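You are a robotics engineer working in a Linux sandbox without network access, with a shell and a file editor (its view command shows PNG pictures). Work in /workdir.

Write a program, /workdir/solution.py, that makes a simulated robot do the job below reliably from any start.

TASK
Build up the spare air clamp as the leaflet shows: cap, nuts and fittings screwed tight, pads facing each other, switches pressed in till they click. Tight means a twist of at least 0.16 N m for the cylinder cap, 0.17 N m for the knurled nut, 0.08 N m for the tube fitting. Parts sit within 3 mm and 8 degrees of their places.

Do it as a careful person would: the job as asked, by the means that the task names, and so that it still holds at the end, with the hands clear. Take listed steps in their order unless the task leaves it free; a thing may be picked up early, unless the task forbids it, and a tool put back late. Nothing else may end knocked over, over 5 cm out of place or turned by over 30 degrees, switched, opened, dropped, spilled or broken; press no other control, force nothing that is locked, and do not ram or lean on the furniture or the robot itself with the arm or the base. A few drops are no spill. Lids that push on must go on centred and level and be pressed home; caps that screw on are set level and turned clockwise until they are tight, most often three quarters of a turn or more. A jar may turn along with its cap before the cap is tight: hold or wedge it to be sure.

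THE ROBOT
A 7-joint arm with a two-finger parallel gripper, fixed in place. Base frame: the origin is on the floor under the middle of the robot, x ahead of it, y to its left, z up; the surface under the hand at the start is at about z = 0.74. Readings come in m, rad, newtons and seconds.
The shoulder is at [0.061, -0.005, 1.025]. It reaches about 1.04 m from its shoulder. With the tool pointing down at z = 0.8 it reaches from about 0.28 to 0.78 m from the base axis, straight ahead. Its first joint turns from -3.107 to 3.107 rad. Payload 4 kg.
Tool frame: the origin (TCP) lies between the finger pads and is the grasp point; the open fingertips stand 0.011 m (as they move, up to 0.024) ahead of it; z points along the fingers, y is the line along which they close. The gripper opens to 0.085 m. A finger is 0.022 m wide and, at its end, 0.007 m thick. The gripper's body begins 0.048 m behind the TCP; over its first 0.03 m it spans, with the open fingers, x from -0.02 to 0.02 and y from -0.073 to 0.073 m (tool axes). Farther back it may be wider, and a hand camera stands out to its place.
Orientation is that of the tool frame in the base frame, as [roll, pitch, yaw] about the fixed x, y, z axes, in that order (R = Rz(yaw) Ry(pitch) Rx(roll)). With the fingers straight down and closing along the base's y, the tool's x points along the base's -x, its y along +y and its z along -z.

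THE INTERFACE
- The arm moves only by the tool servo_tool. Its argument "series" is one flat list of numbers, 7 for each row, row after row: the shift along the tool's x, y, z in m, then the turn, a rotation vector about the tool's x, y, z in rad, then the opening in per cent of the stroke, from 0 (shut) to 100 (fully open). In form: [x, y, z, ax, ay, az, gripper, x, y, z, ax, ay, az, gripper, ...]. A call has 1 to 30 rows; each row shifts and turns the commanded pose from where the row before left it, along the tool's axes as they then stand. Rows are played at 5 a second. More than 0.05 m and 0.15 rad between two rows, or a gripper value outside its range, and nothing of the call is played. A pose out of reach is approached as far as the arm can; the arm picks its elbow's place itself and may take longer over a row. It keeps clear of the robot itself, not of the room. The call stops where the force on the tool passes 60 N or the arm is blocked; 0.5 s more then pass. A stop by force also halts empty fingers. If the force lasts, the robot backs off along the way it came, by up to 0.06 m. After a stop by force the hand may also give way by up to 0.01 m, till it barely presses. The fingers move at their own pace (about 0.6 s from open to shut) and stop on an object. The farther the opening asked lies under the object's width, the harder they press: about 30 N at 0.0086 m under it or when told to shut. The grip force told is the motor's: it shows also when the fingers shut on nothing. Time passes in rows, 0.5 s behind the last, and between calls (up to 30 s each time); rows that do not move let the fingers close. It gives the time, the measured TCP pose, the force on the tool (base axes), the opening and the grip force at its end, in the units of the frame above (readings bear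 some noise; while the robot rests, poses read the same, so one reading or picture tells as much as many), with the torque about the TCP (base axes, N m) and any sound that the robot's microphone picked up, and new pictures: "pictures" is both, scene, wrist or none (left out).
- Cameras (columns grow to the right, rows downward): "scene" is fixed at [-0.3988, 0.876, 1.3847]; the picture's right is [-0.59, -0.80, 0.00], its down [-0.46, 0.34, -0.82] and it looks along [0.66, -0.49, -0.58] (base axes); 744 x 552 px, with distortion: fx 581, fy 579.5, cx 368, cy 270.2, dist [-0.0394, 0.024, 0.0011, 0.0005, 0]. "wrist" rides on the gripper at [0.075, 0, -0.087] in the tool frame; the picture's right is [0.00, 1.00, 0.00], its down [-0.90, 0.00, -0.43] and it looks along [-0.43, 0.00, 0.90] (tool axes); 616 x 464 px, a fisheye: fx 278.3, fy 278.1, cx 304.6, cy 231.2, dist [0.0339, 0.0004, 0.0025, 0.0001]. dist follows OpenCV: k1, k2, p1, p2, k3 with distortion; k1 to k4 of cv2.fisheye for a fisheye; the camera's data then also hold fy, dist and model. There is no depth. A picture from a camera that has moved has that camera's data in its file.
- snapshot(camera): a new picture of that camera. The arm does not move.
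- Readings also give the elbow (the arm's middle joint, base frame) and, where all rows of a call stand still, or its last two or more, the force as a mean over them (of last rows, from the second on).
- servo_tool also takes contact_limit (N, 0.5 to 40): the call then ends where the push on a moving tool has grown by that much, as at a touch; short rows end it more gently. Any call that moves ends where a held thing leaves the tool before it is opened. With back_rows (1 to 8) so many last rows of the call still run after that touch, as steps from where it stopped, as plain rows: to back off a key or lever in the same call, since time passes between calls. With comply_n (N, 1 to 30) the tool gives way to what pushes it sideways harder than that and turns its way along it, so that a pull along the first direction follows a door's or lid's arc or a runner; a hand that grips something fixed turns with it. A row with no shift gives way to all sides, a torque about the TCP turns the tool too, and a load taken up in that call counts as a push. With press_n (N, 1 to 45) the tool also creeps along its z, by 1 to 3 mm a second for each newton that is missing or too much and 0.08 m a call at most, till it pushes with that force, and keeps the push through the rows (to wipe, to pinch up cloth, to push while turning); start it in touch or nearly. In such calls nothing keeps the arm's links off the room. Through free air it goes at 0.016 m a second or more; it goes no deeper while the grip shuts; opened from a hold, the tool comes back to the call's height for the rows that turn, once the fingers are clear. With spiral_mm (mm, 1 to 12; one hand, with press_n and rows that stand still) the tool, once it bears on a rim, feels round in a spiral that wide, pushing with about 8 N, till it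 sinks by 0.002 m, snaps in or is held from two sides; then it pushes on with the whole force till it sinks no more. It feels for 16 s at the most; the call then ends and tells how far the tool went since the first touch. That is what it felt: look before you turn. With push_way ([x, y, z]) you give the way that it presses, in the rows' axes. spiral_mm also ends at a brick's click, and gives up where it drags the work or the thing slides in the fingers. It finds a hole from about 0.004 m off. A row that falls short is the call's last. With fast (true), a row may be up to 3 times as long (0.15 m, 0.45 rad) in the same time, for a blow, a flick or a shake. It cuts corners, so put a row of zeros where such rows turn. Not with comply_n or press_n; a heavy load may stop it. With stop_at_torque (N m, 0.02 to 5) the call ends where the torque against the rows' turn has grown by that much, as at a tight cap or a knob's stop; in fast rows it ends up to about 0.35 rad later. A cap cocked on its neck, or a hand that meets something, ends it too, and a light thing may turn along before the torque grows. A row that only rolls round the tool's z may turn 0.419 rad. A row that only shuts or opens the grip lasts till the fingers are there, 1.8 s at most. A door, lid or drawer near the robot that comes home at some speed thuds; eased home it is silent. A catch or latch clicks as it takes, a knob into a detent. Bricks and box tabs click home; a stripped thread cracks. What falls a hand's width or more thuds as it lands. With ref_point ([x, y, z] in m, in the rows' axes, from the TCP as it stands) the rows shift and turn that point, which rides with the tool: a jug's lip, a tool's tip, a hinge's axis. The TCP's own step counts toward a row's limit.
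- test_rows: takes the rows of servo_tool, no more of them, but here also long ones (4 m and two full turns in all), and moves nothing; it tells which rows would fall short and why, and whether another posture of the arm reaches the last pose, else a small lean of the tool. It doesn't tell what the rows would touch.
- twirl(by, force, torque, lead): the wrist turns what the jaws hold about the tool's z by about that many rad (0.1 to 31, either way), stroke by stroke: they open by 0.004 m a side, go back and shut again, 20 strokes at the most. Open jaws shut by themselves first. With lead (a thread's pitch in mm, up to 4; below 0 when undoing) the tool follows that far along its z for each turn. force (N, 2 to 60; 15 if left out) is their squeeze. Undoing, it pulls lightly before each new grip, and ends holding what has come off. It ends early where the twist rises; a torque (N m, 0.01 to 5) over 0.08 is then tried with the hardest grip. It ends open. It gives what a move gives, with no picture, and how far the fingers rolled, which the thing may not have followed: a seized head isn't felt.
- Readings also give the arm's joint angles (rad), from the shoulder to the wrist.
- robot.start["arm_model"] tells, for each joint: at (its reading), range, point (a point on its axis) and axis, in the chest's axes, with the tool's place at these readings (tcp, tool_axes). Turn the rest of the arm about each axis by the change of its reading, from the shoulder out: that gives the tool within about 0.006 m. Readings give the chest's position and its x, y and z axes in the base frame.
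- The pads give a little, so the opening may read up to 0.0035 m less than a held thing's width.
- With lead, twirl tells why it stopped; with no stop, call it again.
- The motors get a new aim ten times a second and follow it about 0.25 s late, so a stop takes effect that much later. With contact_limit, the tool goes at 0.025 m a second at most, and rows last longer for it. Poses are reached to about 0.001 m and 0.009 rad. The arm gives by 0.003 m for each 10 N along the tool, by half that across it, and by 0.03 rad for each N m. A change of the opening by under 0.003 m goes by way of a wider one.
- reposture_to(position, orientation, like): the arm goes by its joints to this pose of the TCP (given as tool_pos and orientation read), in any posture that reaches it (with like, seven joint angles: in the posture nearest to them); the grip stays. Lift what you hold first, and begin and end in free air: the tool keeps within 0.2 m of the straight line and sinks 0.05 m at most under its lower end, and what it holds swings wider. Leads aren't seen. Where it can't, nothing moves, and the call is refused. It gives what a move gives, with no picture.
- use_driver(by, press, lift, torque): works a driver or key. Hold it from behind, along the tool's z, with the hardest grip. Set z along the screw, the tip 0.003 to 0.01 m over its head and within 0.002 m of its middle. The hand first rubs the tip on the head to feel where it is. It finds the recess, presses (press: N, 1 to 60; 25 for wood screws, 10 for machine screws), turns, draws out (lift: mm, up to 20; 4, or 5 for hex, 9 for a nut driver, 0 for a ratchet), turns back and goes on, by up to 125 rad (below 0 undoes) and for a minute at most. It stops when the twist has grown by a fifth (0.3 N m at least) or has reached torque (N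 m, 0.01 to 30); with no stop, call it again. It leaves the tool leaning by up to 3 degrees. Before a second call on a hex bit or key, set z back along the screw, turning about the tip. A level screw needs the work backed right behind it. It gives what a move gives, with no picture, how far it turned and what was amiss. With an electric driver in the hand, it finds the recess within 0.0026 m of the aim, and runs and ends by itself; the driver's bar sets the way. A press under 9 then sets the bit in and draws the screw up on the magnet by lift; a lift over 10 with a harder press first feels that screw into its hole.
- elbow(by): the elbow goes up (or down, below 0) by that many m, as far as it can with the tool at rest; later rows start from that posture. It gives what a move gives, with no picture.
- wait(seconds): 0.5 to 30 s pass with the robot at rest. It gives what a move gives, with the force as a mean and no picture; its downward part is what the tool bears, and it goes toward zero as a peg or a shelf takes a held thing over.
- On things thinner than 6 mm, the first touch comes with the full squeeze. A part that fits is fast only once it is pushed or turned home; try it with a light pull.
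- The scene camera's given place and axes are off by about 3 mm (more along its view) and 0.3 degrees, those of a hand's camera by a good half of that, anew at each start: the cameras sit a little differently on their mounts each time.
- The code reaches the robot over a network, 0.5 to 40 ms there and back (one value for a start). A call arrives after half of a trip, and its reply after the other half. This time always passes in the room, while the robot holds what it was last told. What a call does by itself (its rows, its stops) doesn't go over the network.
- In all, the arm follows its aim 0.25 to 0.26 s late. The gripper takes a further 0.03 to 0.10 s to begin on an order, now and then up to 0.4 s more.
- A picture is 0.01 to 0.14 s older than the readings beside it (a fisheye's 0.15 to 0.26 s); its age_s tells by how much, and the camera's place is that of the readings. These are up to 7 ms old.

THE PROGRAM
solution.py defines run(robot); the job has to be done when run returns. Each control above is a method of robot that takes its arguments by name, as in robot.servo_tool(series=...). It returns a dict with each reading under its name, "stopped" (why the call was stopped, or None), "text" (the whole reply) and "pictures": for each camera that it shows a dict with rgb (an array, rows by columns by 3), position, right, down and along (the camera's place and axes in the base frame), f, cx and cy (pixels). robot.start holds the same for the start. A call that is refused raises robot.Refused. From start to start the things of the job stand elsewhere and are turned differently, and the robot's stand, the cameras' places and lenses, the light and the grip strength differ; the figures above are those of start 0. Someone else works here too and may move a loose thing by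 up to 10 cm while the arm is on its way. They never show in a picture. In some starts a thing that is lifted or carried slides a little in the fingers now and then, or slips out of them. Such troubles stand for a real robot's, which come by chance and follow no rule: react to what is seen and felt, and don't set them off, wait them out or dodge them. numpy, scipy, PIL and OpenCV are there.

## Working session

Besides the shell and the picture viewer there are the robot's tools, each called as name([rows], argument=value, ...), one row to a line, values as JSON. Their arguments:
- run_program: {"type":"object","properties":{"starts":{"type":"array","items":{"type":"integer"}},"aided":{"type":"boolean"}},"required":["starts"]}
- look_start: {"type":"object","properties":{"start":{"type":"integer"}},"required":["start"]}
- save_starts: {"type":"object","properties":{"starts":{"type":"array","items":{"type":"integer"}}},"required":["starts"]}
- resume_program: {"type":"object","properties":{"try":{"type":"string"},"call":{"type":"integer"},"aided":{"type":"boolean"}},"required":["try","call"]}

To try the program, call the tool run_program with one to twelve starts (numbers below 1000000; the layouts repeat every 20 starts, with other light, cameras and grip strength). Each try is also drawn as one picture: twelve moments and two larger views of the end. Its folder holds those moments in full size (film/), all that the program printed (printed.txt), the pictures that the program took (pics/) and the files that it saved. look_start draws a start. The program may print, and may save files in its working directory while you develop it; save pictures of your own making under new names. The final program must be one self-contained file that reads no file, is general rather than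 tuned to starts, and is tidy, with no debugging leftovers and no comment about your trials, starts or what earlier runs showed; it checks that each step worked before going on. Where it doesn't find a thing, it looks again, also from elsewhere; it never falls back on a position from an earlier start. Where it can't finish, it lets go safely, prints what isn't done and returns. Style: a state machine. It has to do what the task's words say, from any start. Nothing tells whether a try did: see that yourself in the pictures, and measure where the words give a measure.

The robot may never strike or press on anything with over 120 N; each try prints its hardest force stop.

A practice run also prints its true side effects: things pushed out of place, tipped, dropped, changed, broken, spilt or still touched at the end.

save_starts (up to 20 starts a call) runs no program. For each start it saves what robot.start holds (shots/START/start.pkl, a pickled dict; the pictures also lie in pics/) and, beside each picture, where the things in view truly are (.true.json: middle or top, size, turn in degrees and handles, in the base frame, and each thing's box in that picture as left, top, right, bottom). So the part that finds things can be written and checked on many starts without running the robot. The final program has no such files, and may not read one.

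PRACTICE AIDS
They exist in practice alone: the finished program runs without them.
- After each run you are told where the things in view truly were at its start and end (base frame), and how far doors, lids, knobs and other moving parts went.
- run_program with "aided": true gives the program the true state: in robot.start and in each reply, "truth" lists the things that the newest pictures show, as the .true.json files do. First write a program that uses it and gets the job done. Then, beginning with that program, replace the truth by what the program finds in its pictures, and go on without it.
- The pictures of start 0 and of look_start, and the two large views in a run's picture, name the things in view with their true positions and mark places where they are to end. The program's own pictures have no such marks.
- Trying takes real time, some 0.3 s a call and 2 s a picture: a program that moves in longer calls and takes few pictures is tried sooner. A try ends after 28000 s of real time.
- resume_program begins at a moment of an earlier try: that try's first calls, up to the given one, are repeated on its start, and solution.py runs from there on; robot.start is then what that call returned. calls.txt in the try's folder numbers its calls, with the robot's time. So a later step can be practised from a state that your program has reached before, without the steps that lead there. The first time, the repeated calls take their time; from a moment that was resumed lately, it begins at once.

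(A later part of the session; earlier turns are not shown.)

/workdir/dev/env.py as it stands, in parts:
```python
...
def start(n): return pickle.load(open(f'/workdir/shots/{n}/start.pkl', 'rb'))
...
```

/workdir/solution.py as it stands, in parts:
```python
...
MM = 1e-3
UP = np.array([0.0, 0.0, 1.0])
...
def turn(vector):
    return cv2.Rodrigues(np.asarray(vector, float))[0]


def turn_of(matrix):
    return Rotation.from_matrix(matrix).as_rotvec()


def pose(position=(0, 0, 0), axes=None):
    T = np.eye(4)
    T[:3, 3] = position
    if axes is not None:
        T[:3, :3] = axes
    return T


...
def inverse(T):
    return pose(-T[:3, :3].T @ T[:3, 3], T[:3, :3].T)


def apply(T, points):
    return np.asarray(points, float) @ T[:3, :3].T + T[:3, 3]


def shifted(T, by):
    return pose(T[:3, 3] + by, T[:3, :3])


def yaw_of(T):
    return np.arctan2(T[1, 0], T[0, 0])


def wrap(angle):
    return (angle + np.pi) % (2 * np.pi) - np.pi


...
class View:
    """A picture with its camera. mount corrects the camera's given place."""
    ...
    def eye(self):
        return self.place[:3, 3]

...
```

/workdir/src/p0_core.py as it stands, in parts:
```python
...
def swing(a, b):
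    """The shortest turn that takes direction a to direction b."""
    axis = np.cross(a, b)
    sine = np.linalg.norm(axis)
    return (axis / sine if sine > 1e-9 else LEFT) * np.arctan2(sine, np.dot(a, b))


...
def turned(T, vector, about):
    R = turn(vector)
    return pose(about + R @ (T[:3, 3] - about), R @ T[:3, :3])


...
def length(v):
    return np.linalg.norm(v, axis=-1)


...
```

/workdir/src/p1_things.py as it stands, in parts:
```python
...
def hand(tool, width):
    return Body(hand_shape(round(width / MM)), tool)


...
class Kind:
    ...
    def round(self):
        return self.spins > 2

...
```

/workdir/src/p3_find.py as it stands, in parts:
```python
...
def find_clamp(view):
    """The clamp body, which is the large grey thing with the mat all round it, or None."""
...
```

```bash
cd /workdir; cat > src/p4_arm.py <<'EOF'
# ---------------------------------------------------------------- the arm

SHOULDER = np.array([0.061, -0.005, 1.025])
UPPER_ARM, FOREARM, HAND = 0.4208, 0.3143, 0.3095
STROKE = 0.085
ROLL_LIMIT = 2.7


def facing(heading, lean=0.0):
    """The axes of a tool that points down, leaning towards the heading, which is the way its camera looks."""
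    return turn(UP * heading) @ turn(-LEFT * lean) @ POSE_DOWN


def tilt_and_heading(T):
    tilt = swing(-UP, T[:3, 2])
    return tilt, yaw_of(turn(-tilt) @ T[:3, :3] @ POSE_DOWN)


def azimuth(position):
    return np.arctan2(position[1] - SHOULDER[1], position[0] - SHOULDER[0])


def posture(T):
    """With the elbow up: how far the wrist is from the shoulder and from its axis, its bend and its roll."""
    wrist = T[:3, 3] - HAND * T[:3, 2] - SHOULDER
    span, radius = length(wrist), length(wrist[:2])
    cosine = (span ** 2 + FOREARM ** 2 - UPPER_ARM ** 2) / (2 * span * FOREARM)
    slope = np.arctan2(wrist[2], radius) - np.arccos(np.clip(cosine, -1, 1))
    forearm = np.array([*(np.cos(slope) * wrist[:2] / radius), np.sin(slope)])
    hinge = np.cross(forearm, T[:3, 2])
    return span, radius, np.arccos(forearm @ T[:3, 2]), np.arctan2(hinge @ T[:3, 0], -hinge @ T[:3, 1])


def reachable(T):
    span, radius, bend, roll = posture(T)
    return 0.3 < span < 0.715 and radius > 0.25 and 0.35 < bend < 1.93 and abs(roll) < ROLL_LIMIT


def between(A, B, step, roll=None):
    """Poses from A to B, a row apart: straight, or round the robot if the wrist's roll at A is given."""
    (tilt_a, heading_a), (tilt_b, heading_b) = tilt_and_heading(A), tilt_and_heading(B)
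    a, b = A[:3, 3], B[:3, 3]
    spin, sweep = wrap(heading_b - heading_a), 0.0
    if roll is not None:
        sweep = wrap(azimuth(b) - azimuth(a))
        spin += 2 * np.pi * round((posture(B)[3] - roll + sweep - spin) / (2 * np.pi))
    b = SHOULDER + turn(-UP * sweep) @ (b - SHOULDER)
    way = np.hypot(length(b - a), sweep * max(length((a - SHOULDER)[:2]), length((b - SHOULDER)[:2])))
    count = max(1, int(np.ceil(max(way / step, (abs(spin) + length(tilt_b - tilt_a)) / 0.145) - 0.01)))
    return [pose(SHOULDER + turn(UP * sweep * u) @ (a + u * (b - a) - SHOULDER),
                 turn(tilt_a + u * (tilt_b - tilt_a)) @ facing(heading_a + u * spin))
            for u in np.arange(1, count + 1) / count]


class Arm:
    """Keeps the last readings, the commanded pose (aim) and the commanded opening (width)."""

    def __init__(self, robot):
        self.robot = robot
        self.reply = robot.start
        self.aim = self.tool
        self.width = min(self.opening, STROKE)
        self.mount = np.eye(4)

    @property
    def tool(self):
        return pose(self.reply['tool_pos'], Rotation.from_euler('xyz', self.reply['orientation']).as_matrix())

    @property
    def opening(self):
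        return self.reply['opening']

    @property
    def roll(self):
        """The wrist's roll as posture tells it, in the turn where the last joint stands."""
        joint = self.reply['joint angles'][6]
        return joint + wrap(posture(self.aim)[3] - joint)

    def play(self, steps, **options):
        """Runs through (pose, width) steps. Tells whether it got to the end."""
        for first in range(0, len(steps), 30):
            chunk = steps[first:first + 30]
            poses = [self.aim] + [T for T, _ in chunk]
            series = []
            for A, (B, width) in zip(poses, chunk):
                move = inverse(A) @ B
                series += [*move[:3, 3], *turn_of(move[:3, :3]), np.clip(100 * width / STROKE, 0, 100)]
            self.reply = self.robot.servo_tool(series=[float(x) for x in series], pictures='none', **options)
            self.aim, self.width = chunk[-1]
            if self.reply['stopped'] or 'out of reach' in self.reply['text']:
                self.aim = self.halted(poses)
                return False
        return True

    def halted(self, poses):
        """The commanded pose after a stop: as far along the rows as the tool got."""
        here = self.tool[:3, 3]
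        options = []
        for A, B in zip(poses, poses[1:]):
            way = B[:3, 3] - A[:3, 3]
            options.append(shifted(A, way * np.clip((here - A[:3, 3]) @ way / (way @ way + 1e-12), 0, 1)))
        aim = min(options, key=lambda T: length(T[:3, 3] - here))
        astray = length(aim[:3, 3] - here) > 4 * MM or length(turn_of(aim[:3, :3].T @ self.tool[:3, :3])) > 0.04
        return self.tool if astray else aim

    def follow(self, poses, width=None, **options):
        return self.play([(T, self.width if width is None else width) for T in poses], **options)

    def move(self, target, step=20 * MM, **options):
        return self.follow(between(self.aim, target, step), **options)

    def shift(self, by, step=20 * MM, **options):
        return self.move(shifted(self.aim, by), step, **options)

    def grip(self, width):
        self.follow([self.aim], width)

    def look(self, camera='wrist'):
        if camera == 'scene':
            return View(self.robot.snapshot(camera=camera)['pictures'][camera])
        self.reply = self.robot.wait(seconds=0.5)
        picture = self.robot.snapshot(camera=camera)['pictures'][camera]
        return View(picture, self.mount, hand(self.tool, self.opening))

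    def unfold(self):
        """Brings a shoulder that leans backward into the usual posture, high above the bench."""
        if self.reply['joint angles'][1] >= 0:
            return
        bearing = azimuth(self.aim[:3, 3])
        high = SHOULDER + turn(UP * bearing) @ (0.33, 0, 0.1)
        self.move(pose(high, self.aim[:3, :3]), 45 * MM)
        target = pose(high, facing(bearing + np.pi / 2))
        try:
            self.reply = self.robot.reposture_to(
                position=high.tolist(), orientation=Rotation.from_matrix(target[:3, :3]).as_euler('xyz').tolist(),
                like=[bearing, 0.15, 0, 1.5, 0, 1.5, posture(target)[3]])
            self.aim = target
        except self.robot.Refused:
            pass

EOF
cat > dev/s1.py <<'EOF'
import pickle
def lookout(spot, heading, height, lean=0.0):
    """camera height above the spot"""
    R = facing(heading, lean)
    T = pose(spot + UP * height - R @ (0.075, 0, -0.087), R)
    side = turn(UP * azimuth(spot)) @ LEFT
    for tilt in sorted(np.arange(-40, 41, 4), key=abs):
        X = turned(T, side * tilt * DEG, spot)
        if reachable(X) and posture(X)[0] < 0.69: return X, tilt
    return None, None
def run(robot):
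    arm = Arm(robot)
    clamp = find_clamp(View(robot.start['pictures']['scene']))
    arm.unfold(); print(arm.reply['joint angles'], arm.reply['t'])
    n = 0
    for x, y, h, z in [(0.03, -0.24, 180, 0.36), (0.03, 0, 180, 0.36), (0.03, 0.24, 180, 0.36), (-0.02, 0.04, -90, 0.25), (-0.02, -0.04, 90, 0.25), (0.05, 0, 180, 0.22)]:
        T, tilt = lookout(apply(clamp.pose, (x, y, 0)), yaw_of(clamp.pose) + h * DEG, z)
        if T is None: print('none', x, y, h); continue
        ok = arm.follow(between(arm.aim, T, 0.045, arm.roll), STROKE)
        arm.reply = robot.wait(seconds=0.5)
        r = robot.snapshot(camera='wrist'); d = dict(r['pictures']['wrist']); d.update(tool=arm.tool, opening=arm.opening, truth=r.get('truth'))
        pickle.dump(d, open(f'snap{n:03d}.pkl', 'wb')); n += 1
        print(ok, tilt, arm.reply['t'], np.round(posture(T), 2), arm.reply['joint angles'], np.round((arm.tool - T)[:3, 3] * 1000, 1), round(T[2, 3], 3))
    print('\n' * 3000)
EOF
cat src/p*.py dev/s1.py > solution.py; cat show.sh
```

```text
#!/bin/bash
d=$(ls -d /workdir/runs/${1}* | tail -1); echo $d
grep -v '^$' $d/printed.txt | sed 's/the force on the tool changed by as much as was asked; the commanded pose now lies on the row.s line, as far along as the tool got/TOUCH/' | tail -${2:-70}; tail -1 $d/calls.txt
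```

run_program(starts=[0,1,2,3,4,5,6,7,8,9,10,11], aided=true)

```text
start 0: the program ran to its end; ended at 30 s after 18 calls; force stops 0; side effects: none; picture: runs/017_start0/film.png
truly, at the start (base frame, m): brass piston middle [0.108, 0.402, 0.765], turned 49.0 degrees; piston spring middle [0.125, 0.657, 0.747], turned -126.0 degrees; clamp jaw middle [0.062, 0.737, 0.767], turned -23.0 degrees; grip pad middle [0.199, 0.758, 0.759], turned -67.0 degrees; clamp jaw middle [0.132, 0.79, 0.767], turned 158.0 degrees; grip pad middle [0.325, 0.649, 0.759], turned 155.0 degrees; cylinder cap middle [0.269, 0.688, 0.747], turned 157.0 degrees; knurled nut middle [0.366, 0.559, 0.747], turned -101.0 degrees; tube fitting middle [0.379, 0.469, 0.755], turned -9.0 degrees; reed switch middle [0.193, 0.401, 0.759], turned -45.0 degrees; knurled nut middle [0.395, 0.284, 0.747], turned 42.0 degrees; tube fitting middle [0.071, 0.533, 0.755], turned -111.0 degrees; reed switch middle [0.221, 0.373, 0.759], turned -45.0 degrees; red lead middle [0.449, 0.203, 0.743]; red plug middle [0.508, 0.295, 0.746], turned -45.0 degrees; grey lead middle [0.515, 0.137, 0.743]
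truly, at the end (base frame, m): brass piston middle [0.108, 0.402, 0.765], turned 49.0 degrees; piston spring middle [0.125, 0.657, 0.747], turned -126.0 degrees; clamp jaw middle [0.062, 0.737, 0.767], turned -23.0 degrees; grip pad middle [0.199, 0.758, 0.759], turned -67.0 degrees; clamp jaw middle [0.132, 0.79, 0.767], turned 158.0 degrees; grip pad middle [0.325, 0.649, 0.759], turned 155.0 degrees; cylinder cap middle [0.269, 0.688, 0.747], turned 157.0 degrees; knurled nut middle [0.366, 0.559, 0.747], turned -101.0 degrees; tube fitting middle [0.379, 0.469, 0.755], turned -9.0 degrees; reed switch middle [0.193, 0.401, 0.759], turned -45.0 degrees; knurled nut middle [0.395, 0.284, 0.747], turned 42.0 degrees; tube fitting middle [0.071, 0.533, 0.755], turned -111.0 degrees; reed switch middle [0.221, 0.373, 0.759], turned -45.0 degrees; leaflet middle [0.428, 0.745, 0.873], turned -45.0 degrees; red plug middle [0.508, 0.295, 0.746], turned -45.0 degrees; red lead middle [0.449, 0.203, 0.743]

start 1: the program ran to its end; ended at 30 s after 18 calls; force stops 0; side effects: none; picture: runs/017_start1/film.png
truly, at the start (base frame, m): brass piston middle [0.408, 0.317, 0.765], turned 167.0 degrees; piston spring middle [0.257, 0.55, 0.747], turned 90.0 degrees; clamp jaw middle [0.156, 0.628, 0.767], turned -158.0 degrees; grip pad middle [0.571, 0.401, 0.759], turned -148.0 degrees; clamp jaw middle [0.21, 0.811, 0.767], turned -79.0 degrees; grip pad middle [0.53, 0.493, 0.759], turned 107.0 degrees; cylinder cap middle [0.144, 0.73, 0.747], turned -52.0 degrees; knurled nut middle [0.267, 0.709, 0.747], turned 107.0 degrees; tube fitting middle [0.414, 0.424, 0.755], turned 36.0 degrees; reed switch middle [0.334, 0.401, 0.759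], turned -45.0 degrees; knurled nut middle [0.258, 0.656, 0.747], turned 136.0 degrees; tube fitting middle [0.466, 0.468, 0.755], turned -6.0 degrees; reed switch middle [0.363, 0.373, 0.759], turned -45.0 degrees; red lead middle [0.59, 0.203, 0.743]; grey lead middle [0.656, 0.137, 0.743]; red plug middle [0.681, 0.264, 0.746], turned -45.0 degrees
truly, at the end (base frame, m): brass piston middle [0.408, 0.317, 0.765], turned 167.0 degrees; piston spring middle [0.257, 0.55, 0.747], turned 90.0 degrees; clamp jaw middle [0.156, 0.628, 0.767], turned -158.0 degrees; grip pad middle [0.571, 0.401, 0.759], turned -148.0 degrees; clamp jaw middle [0.21, 0.811, 0.767], turned -79.0 degrees; grip pad middle [0.53, 0.493, 0.759], turned 107.0 degrees; cylinder cap middle [0.144, 0.73, 0.747], turned -52.0 degrees; knurled nut middle [0.267, 0.709, 0.747], turned 107.0 degrees; tube fitting middle [0.414, 0.424, 0.755], turned 36.0 degrees; reed switch middle [0.334, 0.401, 0.759], turned -45.0 degrees; knurled nut middle [0.258, 0.656, 0.747], turned 136.0 degrees; tube fitting middle [0.466, 0.468, 0.755], turned -6.0 degrees; reed switch middle [0.363, 0.373, 0.759], turned -45.0 degrees; leaflet middle [0.538, 0.767, 0.873], turned -43.0 degrees; red plug middle [0.65, 0.295, 0.746], turned -45.0 degrees; red lead middle [0.59, 0.203, 0.743]

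start 2: the program ran to its end; ended at 30 s after 18 calls; force stops 0; side effects: none; picture: runs/017_start2/film.png
truly, at the start (base frame, m): brass piston middle [0.305, 0.281, 0.765], turned -37.0 degrees; piston spring middle [0.525, 0.55, 0.747], turned 33.0 degrees; clamp jaw middle [0.57, 0.455, 0.767], turned -101.0 degrees; grip pad middle [0.368, 0.321, 0.759], turned -42.0 degrees; clamp jaw middle [0.415, 0.459, 0.767], turned 173.0 degrees; grip pad middle [0.719, 0.081, 0.759], turned 144.0 degrees; cylinder cap middle [0.33, 0.504, 0.747], turned -74.0 degrees; knurled nut middle [0.343, 0.052, 0.747], turned 7.0 degrees; tube fitting middle [0.441, 0.164, 0.755], turned 114.0 degrees; reed switch middle [0.37, 0.197, 0.759], turned -90.0 degrees; knurled nut middle [0.448, 0.082, 0.747], turned 162.0 degrees; tube fitting middle [0.476, 0.004, 0.755], turned -118.0 degrees; reed switch middle [0.37, 0.157, 0.759], turned -90.0 degrees; red plug middle [0.518, -0.101, 0.746], turned -90.0 degrees; red lead middle [0.411, -0.123, 0.743]
truly, at the end (base frame, m): brass piston middle [0.305, 0.281, 0.765], turned -37.0 degrees; piston spring middle [0.525, 0.55, 0.747], turned 33.0 degrees; clamp jaw middle [0.57, 0.455, 0.767], turned -101.0 degrees; grip pad middle [0.368, 0.321, 0.759], turned -42.0 degrees; clamp jaw middle [0.415, 0.459, 0.767], turned 173.0 degrees; grip pad middle [0.719, 0.081, 0.759], turned 144.0 degrees; cylinder cap middle [0.33, 0.504, 0.747], turned -74.0 degrees; knurled nut middle [0.343, 0.052, 0.747], turned 7.0 degrees; tube fitting middle [0.441, 0.164, 0.755], turned 114.0 degrees; reed switch middle [0.37, 0.197, 0.759], turned -90.0 degrees; knurled nut middle [0.448, 0.082, 0.747],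 turned 162.0 degrees; tube fitting middle [0.476, 0.004, 0.755], turned -118.0 degrees; reed switch middle [0.37, 0.157, 0.759], turned -90.0 degrees; leaflet middle [0.786, 0.355, 0.873], turned -91.0 degrees; red plug middle [0.518, -0.101, 0.746], turned -90.0 degrees; red lead middle [0.411, -0.123, 0.743]

start 3: the program ran to its end; ended at 30 s after 18 calls; force stops 0; side effects: none; picture: runs/017_start3/film.png
truly, at the start (base frame, m): brass piston middle [0.496, 0.513, 0.765], turned -119.0 degrees; piston spring middle [0.423, 0.165, 0.747], turned 13.0 degrees; clamp jaw middle [0.64, 0.276, 0.767], turned -106.0 degrees; grip pad middle [0.617, 0.474, 0.759], turned -41.0 degrees; clamp jaw middle [0.605, 0.561, 0.767], turned -122.0 degrees; grip pad middle [0.348, 0.069, 0.759], turned -118.0 degrees; cylinder cap middle [0.39, 0.553, 0.747], turned 8.0 degrees; knurled nut middle [0.479, 0.132, 0.747], turned 85.0 degrees; tube fitting middle [0.353, 0.384, 0.755], turned -141.0 degrees; reed switch middle [0.37, 0.247, 0.759], turned -90.0 degrees; knurled nut middle [0.531, 0.089, 0.747], turned 42.0 degrees; tube fitting middle [0.43, 0.397, 0.755], turned -41.0 degrees; reed switch middle [0.37, 0.207, 0.759], turned -90.0 degrees; red lead middle [0.411, -0.073, 0.743]; red plug middle [0.518, -0.051, 0.746], turned -90.0 degrees
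truly, at the end (base frame, m): brass piston middle [0.496, 0.513, 0.765], turned -119.0 degrees; piston spring middle [0.423, 0.165, 0.747], turned 13.0 degrees; clamp jaw middle [0.64, 0.276, 0.767], turned -106.0 degrees; grip pad middle [0.617, 0.474, 0.759], turned -41.0 degrees; clamp jaw middle [0.605, 0.561, 0.767], turned -122.0 degrees; grip pad middle [0.348, 0.069, 0.759], turned -118.0 degrees; cylinder cap middle [0.39, 0.553, 0.747], turned 8.0 degrees; knurled nut middle [0.479, 0.132, 0.747], turned 85.0 degrees; tube fitting middle [0.353, 0.384, 0.755], turned -141.0 degrees; reed switch middle [0.37, 0.247, 0.759], turned -90.0 degrees; knurled nut middle [0.531, 0.089, 0.747], turned 42.0 degrees; tube fitting middle [0.43, 0.397, 0.755], turned -41.0 degrees; reed switch middle [0.37, 0.207, 0.759], turned -90.0 degrees; leaflet middle [0.789, 0.361, 0.873], turned -92.0 degrees; red plug middle [0.518, -0.051, 0.746], turned -90.0 degrees; red lead middle [0.411, -0.073, 0.743]

start 4: the program ran to its end; ended at 28 s after 18 calls; force stops 0; side effects: none; picture: runs/017_start4/film.png
truly, at the start (base frame, m): brass piston middle [0.315, 0.363, 0.765], turned 175.0 degrees; piston spring middle [0.624, 0.331, 0.747], turned -3.0 degrees; clamp jaw middle [0.348, 0.505, 0.767], turned 24.0 degrees; grip pad middle [0.367, 0.342, 0.759], turned -45.0 degrees; clamp jaw middle [0.456, 0.572, 0.767], turned 31.0 degrees; grip pad middle [0.452, 0.161, 0.759], turned -105.0 degrees; cylinder cap middle [0.346, 0.624, 0.747], turned -161.0 degrees; knurled nut middle [0.636, 0.411, 0.747], turned 55.0 degrees; tube fitting middle [0.508, 0.235, 0.755], turned -165.0 degrees; reed switch middle [0.441, 0.224, 0.759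], turned -45.0 degrees; knurled nut middle [0.704, 0.282, 0.747], turned -177.0 degrees; tube fitting middle [0.617, 0.099, 0.755], turned -151.0 degrees; reed switch middle [0.469, 0.196, 0.759], turned -45.0 degrees
truly, at the end (base frame, m): brass piston middle [0.315, 0.363, 0.765], turned 175.0 degrees; piston spring middle [0.624, 0.331, 0.747], turned -3.0 degrees; clamp jaw middle [0.348, 0.505, 0.767], turned 24.0 degrees; grip pad middle [0.367, 0.342, 0.759], turned -45.0 degrees; clamp jaw middle [0.456, 0.572, 0.767], turned 31.0 degrees; grip pad middle [0.452, 0.161, 0.759], turned -105.0 degrees; cylinder cap middle [0.346, 0.624, 0.747], turned -161.0 degrees; knurled nut middle [0.636, 0.411, 0.747], turned 55.0 degrees; tube fitting middle [0.508, 0.235, 0.755], turned -165.0 degrees; reed switch middle [0.441, 0.224, 0.759], turned -45.0 degrees; knurled nut middle [0.704, 0.282, 0.747], turned -177.0 degrees; tube fitting middle [0.617, 0.099, 0.755], turned -151.0 degrees; reed switch middle [0.469, 0.196, 0.759], turned -45.0 degrees; leaflet middle [0.651, 0.62, 0.873], turned -45.0 degrees; red plug middle [0.756, 0.118, 0.746], turned -45.0 degrees; red lead middle [0.696, 0.026, 0.743]

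start 5: the program ran to its end; ended at 29 s after 18 calls; force stops 0; side effects: none; picture: runs/017_start5/film.png
truly, at the start (base frame, m): brass piston middle [0.123, 0.556, 0.765], turned -44.0 degrees; piston spring middle [0.06, 0.571, 0.747], turned -154.0 degrees; clamp jaw middle [0.147, 0.731, 0.767], turned 135.0 degrees; grip pad middle [0.47, 0.464, 0.759], turned -156.0 degrees; clamp jaw middle [0.305, 0.739, 0.767], turned 84.0 degrees; grip pad middle [0.449, 0.43, 0.759], turned 44.0 degrees; cylinder cap middle [0.027, 0.697, 0.747], turned 92.0 degrees; knurled nut middle [0.363, 0.421, 0.747], turned 86.0 degrees; tube fitting middle [0.089, 0.638, 0.755], turned -116.0 degrees; reed switch middle [0.228, 0.436, 0.759], turned -45.0 degrees; knurled nut middle [0.38, 0.68, 0.747], turned -167.0 degrees; tube fitting middle [0.428, 0.381, 0.755], turned -102.0 degrees; reed switch middle [0.257, 0.408, 0.759], turned -45.0 degrees; red lead middle [0.484, 0.239, 0.743]; red plug middle [0.544, 0.33, 0.746], turned -45.0 degrees; red plug middle [0.575, 0.299, 0.746], turned -45.0 degrees
truly, at the end (base frame, m): brass piston middle [0.123, 0.556, 0.765], turned -44.0 degrees; piston spring middle [0.06, 0.571, 0.747], turned -154.0 degrees; clamp jaw middle [0.147, 0.731, 0.767], turned 135.0 degrees; grip pad middle [0.47, 0.464, 0.759], turned -156.0 degrees; clamp jaw middle [0.305, 0.739, 0.767], turned 84.0 degrees; grip pad middle [0.449, 0.43, 0.759], turned 44.0 degrees; cylinder cap middle [0.027, 0.697, 0.747], turned 92.0 degrees; knurled nut middle [0.363, 0.421, 0.747], turned 86.0 degrees; tube fitting middle [0.089, 0.638, 0.755], turned -116.0 degrees; reed switch middle [0.228, 0.436, 0.759], turned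 -45.0 degrees; knurled nut middle [0.38, 0.68, 0.747], turned -167.0 degrees; tube fitting middle [0.428, 0.381, 0.755], turned -102.0 degrees; reed switch middle [0.257, 0.408, 0.759], turned -45.0 degrees; leaflet middle [0.461, 0.796, 0.873], turned -45.0 degrees; red plug middle [0.544, 0.33, 0.746], turned -45.0 degrees; red lead middle [0.484, 0.239, 0.743]

start 6: the program ran to its end; ended at 30 s after 18 calls; force stops 0; side effects: none; picture: runs/017_start6/film.png
truly, at the start (base frame, m): brass piston middle [0.341, 0.335, 0.765], turned 153.0 degrees; piston spring middle [0.553, 0.42, 0.747], turned 172.0 degrees; clamp jaw middle [0.264, 0.355, 0.767], turned 44.0 degrees; grip pad middle [0.448, 0.455, 0.759], turned 153.0 degrees; clamp jaw middle [0.351, 0.467, 0.767], turned -81.0 degrees; grip pad middle [0.701, 0.215, 0.759], turned 103.0 degrees; cylinder cap middle [0.462, 0.686, 0.747], turned 173.0 degrees; knurled nut middle [0.562, 0.046, 0.747], turned 111.0 degrees; tube fitting middle [0.241, 0.485, 0.755], turned 77.0 degrees; reed switch middle [0.441, 0.153, 0.759], turned -45.0 degrees; knurled nut middle [0.615, 0.348, 0.747], turned 165.0 degrees; tube fitting middle [0.546, 0.171, 0.748], turned 9.0 degrees; reed switch middle [0.469, 0.125, 0.759], turned -45.0 degrees
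truly, at the end (base frame, m): brass piston middle [0.341, 0.335, 0.765], turned 153.0 degrees; piston spring middle [0.553, 0.42, 0.747], turned 172.0 degrees; clamp jaw middle [0.264, 0.355, 0.767], turned 44.0 degrees; grip pad middle [0.448, 0.455, 0.759], turned 153.0 degrees; clamp jaw middle [0.351, 0.467, 0.767], turned -81.0 degrees; grip pad middle [0.701, 0.215, 0.759], turned 103.0 degrees; cylinder cap middle [0.462, 0.686, 0.747], turned 173.0 degrees; knurled nut middle [0.562, 0.046, 0.747], turned 111.0 degrees; tube fitting middle [0.241, 0.485, 0.755], turned 77.0 degrees; reed switch middle [0.441, 0.153, 0.759], turned -45.0 degrees; knurled nut middle [0.615, 0.348, 0.747], turned 165.0 degrees; tube fitting middle [0.546, 0.171, 0.748], turned 9.0 degrees; reed switch middle [0.469, 0.125, 0.759], turned -45.0 degrees; leaflet middle [0.67, 0.497, 0.873], turned -44.0 degrees; red plug middle [0.756, 0.047, 0.746], turned -45.0 degrees; red lead middle [0.696, -0.044, 0.743]

start 7: the program ran to its end; ended at 31 s after 18 calls; force stops 0; side effects: none; picture: runs/017_start7/film.png
truly, at the start (base frame, m): brass piston middle [0.36, 0.458, 0.765], turned -140.0 degrees; piston spring middle [0.625, 0.471, 0.747], turned 155.0 degrees; clamp jaw middle [0.648, 0.283, 0.767], turned -113.0 degrees; grip pad middle [0.45, 0.0, 0.759], turned 154.0 degrees; clamp jaw middle [0.723, 0.5, 0.767], turned 152.0 degrees; grip pad middle [0.621, 0.418, 0.759], turned -23.0 degrees; cylinder cap middle [0.423, 0.378, 0.747], turned -79.0 degrees; knurled nut middle [0.58, 0.015, 0.747], turned 108.0 degrees; tube fitting middle [0.584, 0.155, 0.748], turned -170.0 degrees; reed switch middle [0.37, 0.197, 0.759], turned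 -90.0 degrees; knurled nut middle [0.414, 0.14, 0.747], turned -140.0 degrees; tube fitting middle [0.519, -0.013, 0.755], turned -161.0 degrees; reed switch middle [0.37, 0.157, 0.759], turned -90.0 degrees
truly, at the end (base frame, m): brass piston middle [0.36, 0.458, 0.765], turned -140.0 degrees; piston spring middle [0.625, 0.471, 0.747], turned 155.0 degrees; clamp jaw middle [0.648, 0.283, 0.767], turned -113.0 degrees; grip pad middle [0.45, 0.0, 0.759], turned 154.0 degrees; clamp jaw middle [0.723, 0.5, 0.767], turned 152.0 degrees; grip pad middle [0.621, 0.418, 0.759], turned -23.0 degrees; cylinder cap middle [0.423, 0.378, 0.747], turned -79.0 degrees; knurled nut middle [0.58, 0.015, 0.747], turned 108.0 degrees; tube fitting middle [0.584, 0.155, 0.748], turned -170.0 degrees; reed switch middle [0.37, 0.197, 0.759], turned -90.0 degrees; knurled nut middle [0.414, 0.14, 0.747], turned -140.0 degrees; tube fitting middle [0.519, -0.013, 0.755], turned -161.0 degrees; reed switch middle [0.37, 0.157, 0.759], turned -90.0 degrees; leaflet middle [0.799, 0.214, 0.873], turned -90.0 degrees; red plug middle [0.518, -0.101, 0.746], turned -90.0 degrees; red lead middle [0.411, -0.123, 0.743]

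start 8: the program ran to its end; ended at 28 s after 18 calls; force stops 0; side effects: none; picture: runs/017_start8/film.png
truly, at the start (base frame, m): brass piston middle [0.611, 0.458, 0.765], turned -55.0 degrees; piston spring middle [0.222, 0.353, 0.747], turned -52.0 degrees; clamp jaw middle [0.407, 0.508, 0.767], turned 1.0 degrees; grip pad middle [0.671, 0.048, 0.759], turned 53.0 degrees; clamp jaw middle [0.324, 0.445, 0.767], turned -16.0 degrees; grip pad middle [0.64, 0.374, 0.759], turned -130.0 degrees; cylinder cap middle [0.492, 0.673, 0.747], turned -123.0 degrees; knurled nut middle [0.404, 0.299, 0.747], turned -176.0 degrees; tube fitting middle [0.701, 0.271, 0.755], turned -8.0 degrees; reed switch middle [0.511, 0.153, 0.759], turned -45.0 degrees; knurled nut middle [0.528, 0.074, 0.747], turned 28.0 degrees; tube fitting middle [0.75, 0.321, 0.755], turned 140.0 degrees; reed switch middle [0.54, 0.125, 0.759], turned -45.0 degrees; contact bridge middle [0.139, 0.575, 0.755], turned -45.0 degrees; contact bridge middle [0.168, 0.603, 0.755], turned -45.0 degrees; contact bridge middle [0.196, 0.631, 0.755], turned -45.0 degrees
truly, at the end (base frame, m): brass piston middle [0.611, 0.458, 0.765], turned -55.0 degrees; piston spring middle [0.222, 0.353, 0.747], turned -52.0 degrees; clamp jaw middle [0.407, 0.508, 0.767], turned 1.0 degrees; grip pad middle [0.671, 0.048, 0.759], turned 53.0 degrees; clamp jaw middle [0.324, 0.445, 0.767], turned -16.0 degrees; grip pad middle [0.64, 0.374, 0.759], turned -130.0 degrees; cylinder cap middle [0.492, 0.673, 0.747], turned -123.0 degrees; knurled nut middle [0.404, 0.299, 0.747], turned -176.0 degrees; tube fitting middle [0.701, 0.271, 0.755], turned -8.0 degrees; reed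 switch middle [0.511, 0.153, 0.759], turned -45.0 degrees; knurled nut middle [0.528, 0.074, 0.747], turned 28.0 degrees; tube fitting middle [0.75, 0.321, 0.755], turned 140.0 degrees; reed switch middle [0.54, 0.125, 0.759], turned -45.0 degrees; leaflet middle [0.748, 0.519, 0.873], turned -45.0 degrees; red plug middle [0.827, 0.047, 0.746], turned -45.0 degrees; red lead middle [0.767, -0.044, 0.743]

start 9: the program ran to its end; ended at 29 s after 18 calls; force stops 0; side effects: none; picture: runs/017_start9/film.png
truly, at the start (base frame, m): brass piston middle [0.212, 0.451, 0.765], turned 92.0 degrees; piston spring middle [0.137, 0.742, 0.747], turned 92.0 degrees; clamp jaw middle [0.089, 0.622, 0.767], turned 140.0 degrees; grip pad middle [0.202, 0.562, 0.759], turned 55.0 degrees; clamp jaw middle [0.164, 0.682, 0.767], turned -174.0 degrees; grip pad middle [0.38, 0.367, 0.759], turned 94.0 degrees; cylinder cap middle [0.482, 0.514, 0.747], turned 56.0 degrees; knurled nut middle [0.184, 0.498, 0.747], turned -141.0 degrees; tube fitting middle [0.428, 0.45, 0.755], turned -39.0 degrees; reed switch middle [0.299, 0.436, 0.759], turned -45.0 degrees; knurled nut middle [0.561, 0.435, 0.747], turned -177.0 degrees; tube fitting middle [0.368, 0.742, 0.755], turned -67.0 degrees; reed switch middle [0.327, 0.408, 0.759], turned -45.0 degrees
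truly, at the end (base frame, m): brass piston middle [0.212, 0.451, 0.765], turned 92.0 degrees; piston spring middle [0.137, 0.742, 0.747], turned 92.0 degrees; clamp jaw middle [0.089, 0.622, 0.767], turned 140.0 degrees; grip pad middle [0.202, 0.562, 0.759], turned 55.0 degrees; clamp jaw middle [0.164, 0.682, 0.767], turned -174.0 degrees; grip pad middle [0.38, 0.367, 0.759], turned 94.0 degrees; cylinder cap middle [0.482, 0.514, 0.747], turned 56.0 degrees; knurled nut middle [0.184, 0.498, 0.747], turned -141.0 degrees; tube fitting middle [0.428, 0.45, 0.755], turned -39.0 degrees; reed switch middle [0.299, 0.436, 0.759], turned -45.0 degrees; knurled nut middle [0.561, 0.435, 0.747], turned -177.0 degrees; tube fitting middle [0.368, 0.742, 0.755], turned -67.0 degrees; reed switch middle [0.327, 0.408, 0.759], turned -45.0 degrees; leaflet middle [0.532, 0.796, 0.873], turned -45.0 degrees; red plug middle [0.614, 0.33, 0.746], turned -45.0 degrees; red lead middle [0.555, 0.239, 0.743]

start 10: the program ran to its end; ended at 44 s after 20 calls; force stops 0; side effects: none; picture: runs/017_start10/film.png
truly, at the start (base frame, m): brass piston middle [0.356, 0.464, 0.765], turned 116.0 degrees; piston spring middle [0.361, 0.342, 0.747], turned -96.0 degrees; clamp jaw middle [0.419, 0.39, 0.767], turned -12.0 degrees; grip pad middle [0.421, -0.054, 0.759], turned 135.0 degrees; clamp jaw middle [0.649, 0.506, 0.767], turned -58.0 degrees; grip pad middle [0.668, -0.061, 0.759], turned 50.0 degrees; cylinder cap middle [0.539, 0.395, 0.747], turned 164.0 degrees; knurled nut middle [0.619, 0.171, 0.747], turned 97.0 degrees; tube fitting middle [0.413, 0.295, 0.755], turned -59.0 degrees; reed switch middle [0.37, 0.147, 0.759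], turned -90.0 degrees; knurled nut middle [0.488, 0.021, 0.747], turned 16.0 degrees; tube fitting middle [0.65, 0.215, 0.755], turned -19.0 degrees; reed switch middle [0.37, 0.107, 0.759], turned -90.0 degrees; red plug middle [0.518, -0.151, 0.746], turned -90.0 degrees; red lead middle [0.411, -0.173, 0.743]; red plug middle [0.518, -0.195, 0.746], turned -90.0 degrees
truly, at the end (base frame, m): brass piston middle [0.356, 0.464, 0.765], turned 116.0 degrees; piston spring middle [0.361, 0.342, 0.747], turned -96.0 degrees; clamp jaw middle [0.419, 0.39, 0.767], turned -12.0 degrees; grip pad middle [0.421, -0.054, 0.759], turned 135.0 degrees; clamp jaw middle [0.649, 0.506, 0.767], turned -58.0 degrees; grip pad middle [0.668, -0.061, 0.759], turned 50.0 degrees; cylinder cap middle [0.539, 0.395, 0.747], turned 164.0 degrees; knurled nut middle [0.619, 0.171, 0.747], turned 97.0 degrees; tube fitting middle [0.413, 0.295, 0.755], turned -59.0 degrees; reed switch middle [0.37, 0.147, 0.759], turned -90.0 degrees; knurled nut middle [0.488, 0.021, 0.747], turned 16.0 degrees; tube fitting middle [0.65, 0.215, 0.755], turned -19.0 degrees; reed switch middle [0.37, 0.107, 0.759], turned -90.0 degrees; leaflet middle [0.789, 0.192, 0.873], turned -91.0 degrees; red plug middle [0.518, -0.151, 0.746], turned -90.0 degrees; red lead middle [0.411, -0.173, 0.743]

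start 11: the program ran to its end; ended at 31 s after 18 calls; force stops 0; side effects: none; picture: runs/017_start11/film.png
truly, at the start (base frame, m): brass piston middle [0.063, 0.419, 0.765], turned 136.0 degrees; piston spring middle [0.35, 0.357, 0.747], turned 178.0 degrees; clamp jaw middle [0.364, 0.534, 0.767], turned -137.0 degrees; grip pad middle [0.336, 0.18, 0.759], turned 33.0 degrees; clamp jaw middle [0.083, 0.665, 0.767], turned -169.0 degrees; grip pad middle [0.468, 0.406, 0.759], turned 132.0 degrees; cylinder cap middle [0.186, 0.715, 0.747], turned -146.0 degrees; knurled nut middle [0.425, 0.288, 0.747], turned 73.0 degrees; tube fitting middle [0.269, 0.618, 0.755], turned 170.0 degrees; reed switch middle [0.228, 0.295, 0.759], turned -45.0 degrees; knurled nut middle [0.304, 0.297, 0.747], turned -23.0 degrees; tube fitting middle [0.19, 0.57, 0.755], turned 25.0 degrees; reed switch middle [0.257, 0.267, 0.759], turned -45.0 degrees; leaflet middle [0.49, 0.616, 0.873], turned -43.0 degrees
truly, at the end (base frame, m): brass piston middle [0.063, 0.419, 0.765], turned 136.0 degrees; piston spring middle [0.35, 0.357, 0.747], turned 178.0 degrees; clamp jaw middle [0.364, 0.534, 0.767], turned -137.0 degrees; grip pad middle [0.336, 0.18, 0.759], turned 33.0 degrees; clamp jaw middle [0.083, 0.665, 0.767], turned -169.0 degrees; grip pad middle [0.468, 0.406, 0.759], turned 132.0 degrees; cylinder cap middle [0.186, 0.715, 0.747], turned -146.0 degrees; knurled nut middle [0.425, 0.288, 0.747], turned 73.0 degrees; tube fitting middle [0.269, 0.618, 0.755], turned 170.0 degrees; reed switch middle [0.228, 0.295, 0.759], turned -45.0 degrees; knurled nut middle [0.304, 0.297, 0.747], turned -23.0 degrees; tube fitting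 middle [0.19, 0.57, 0.755], turned 25.0 degrees; reed switch middle [0.257, 0.267, 0.759], turned -45.0 degrees; leaflet middle [0.49, 0.616, 0.873], turned -43.0 degrees; red plug middle [0.544, 0.189, 0.746], turned -45.0 degrees; red lead middle [0.484, 0.097, 0.743]
```

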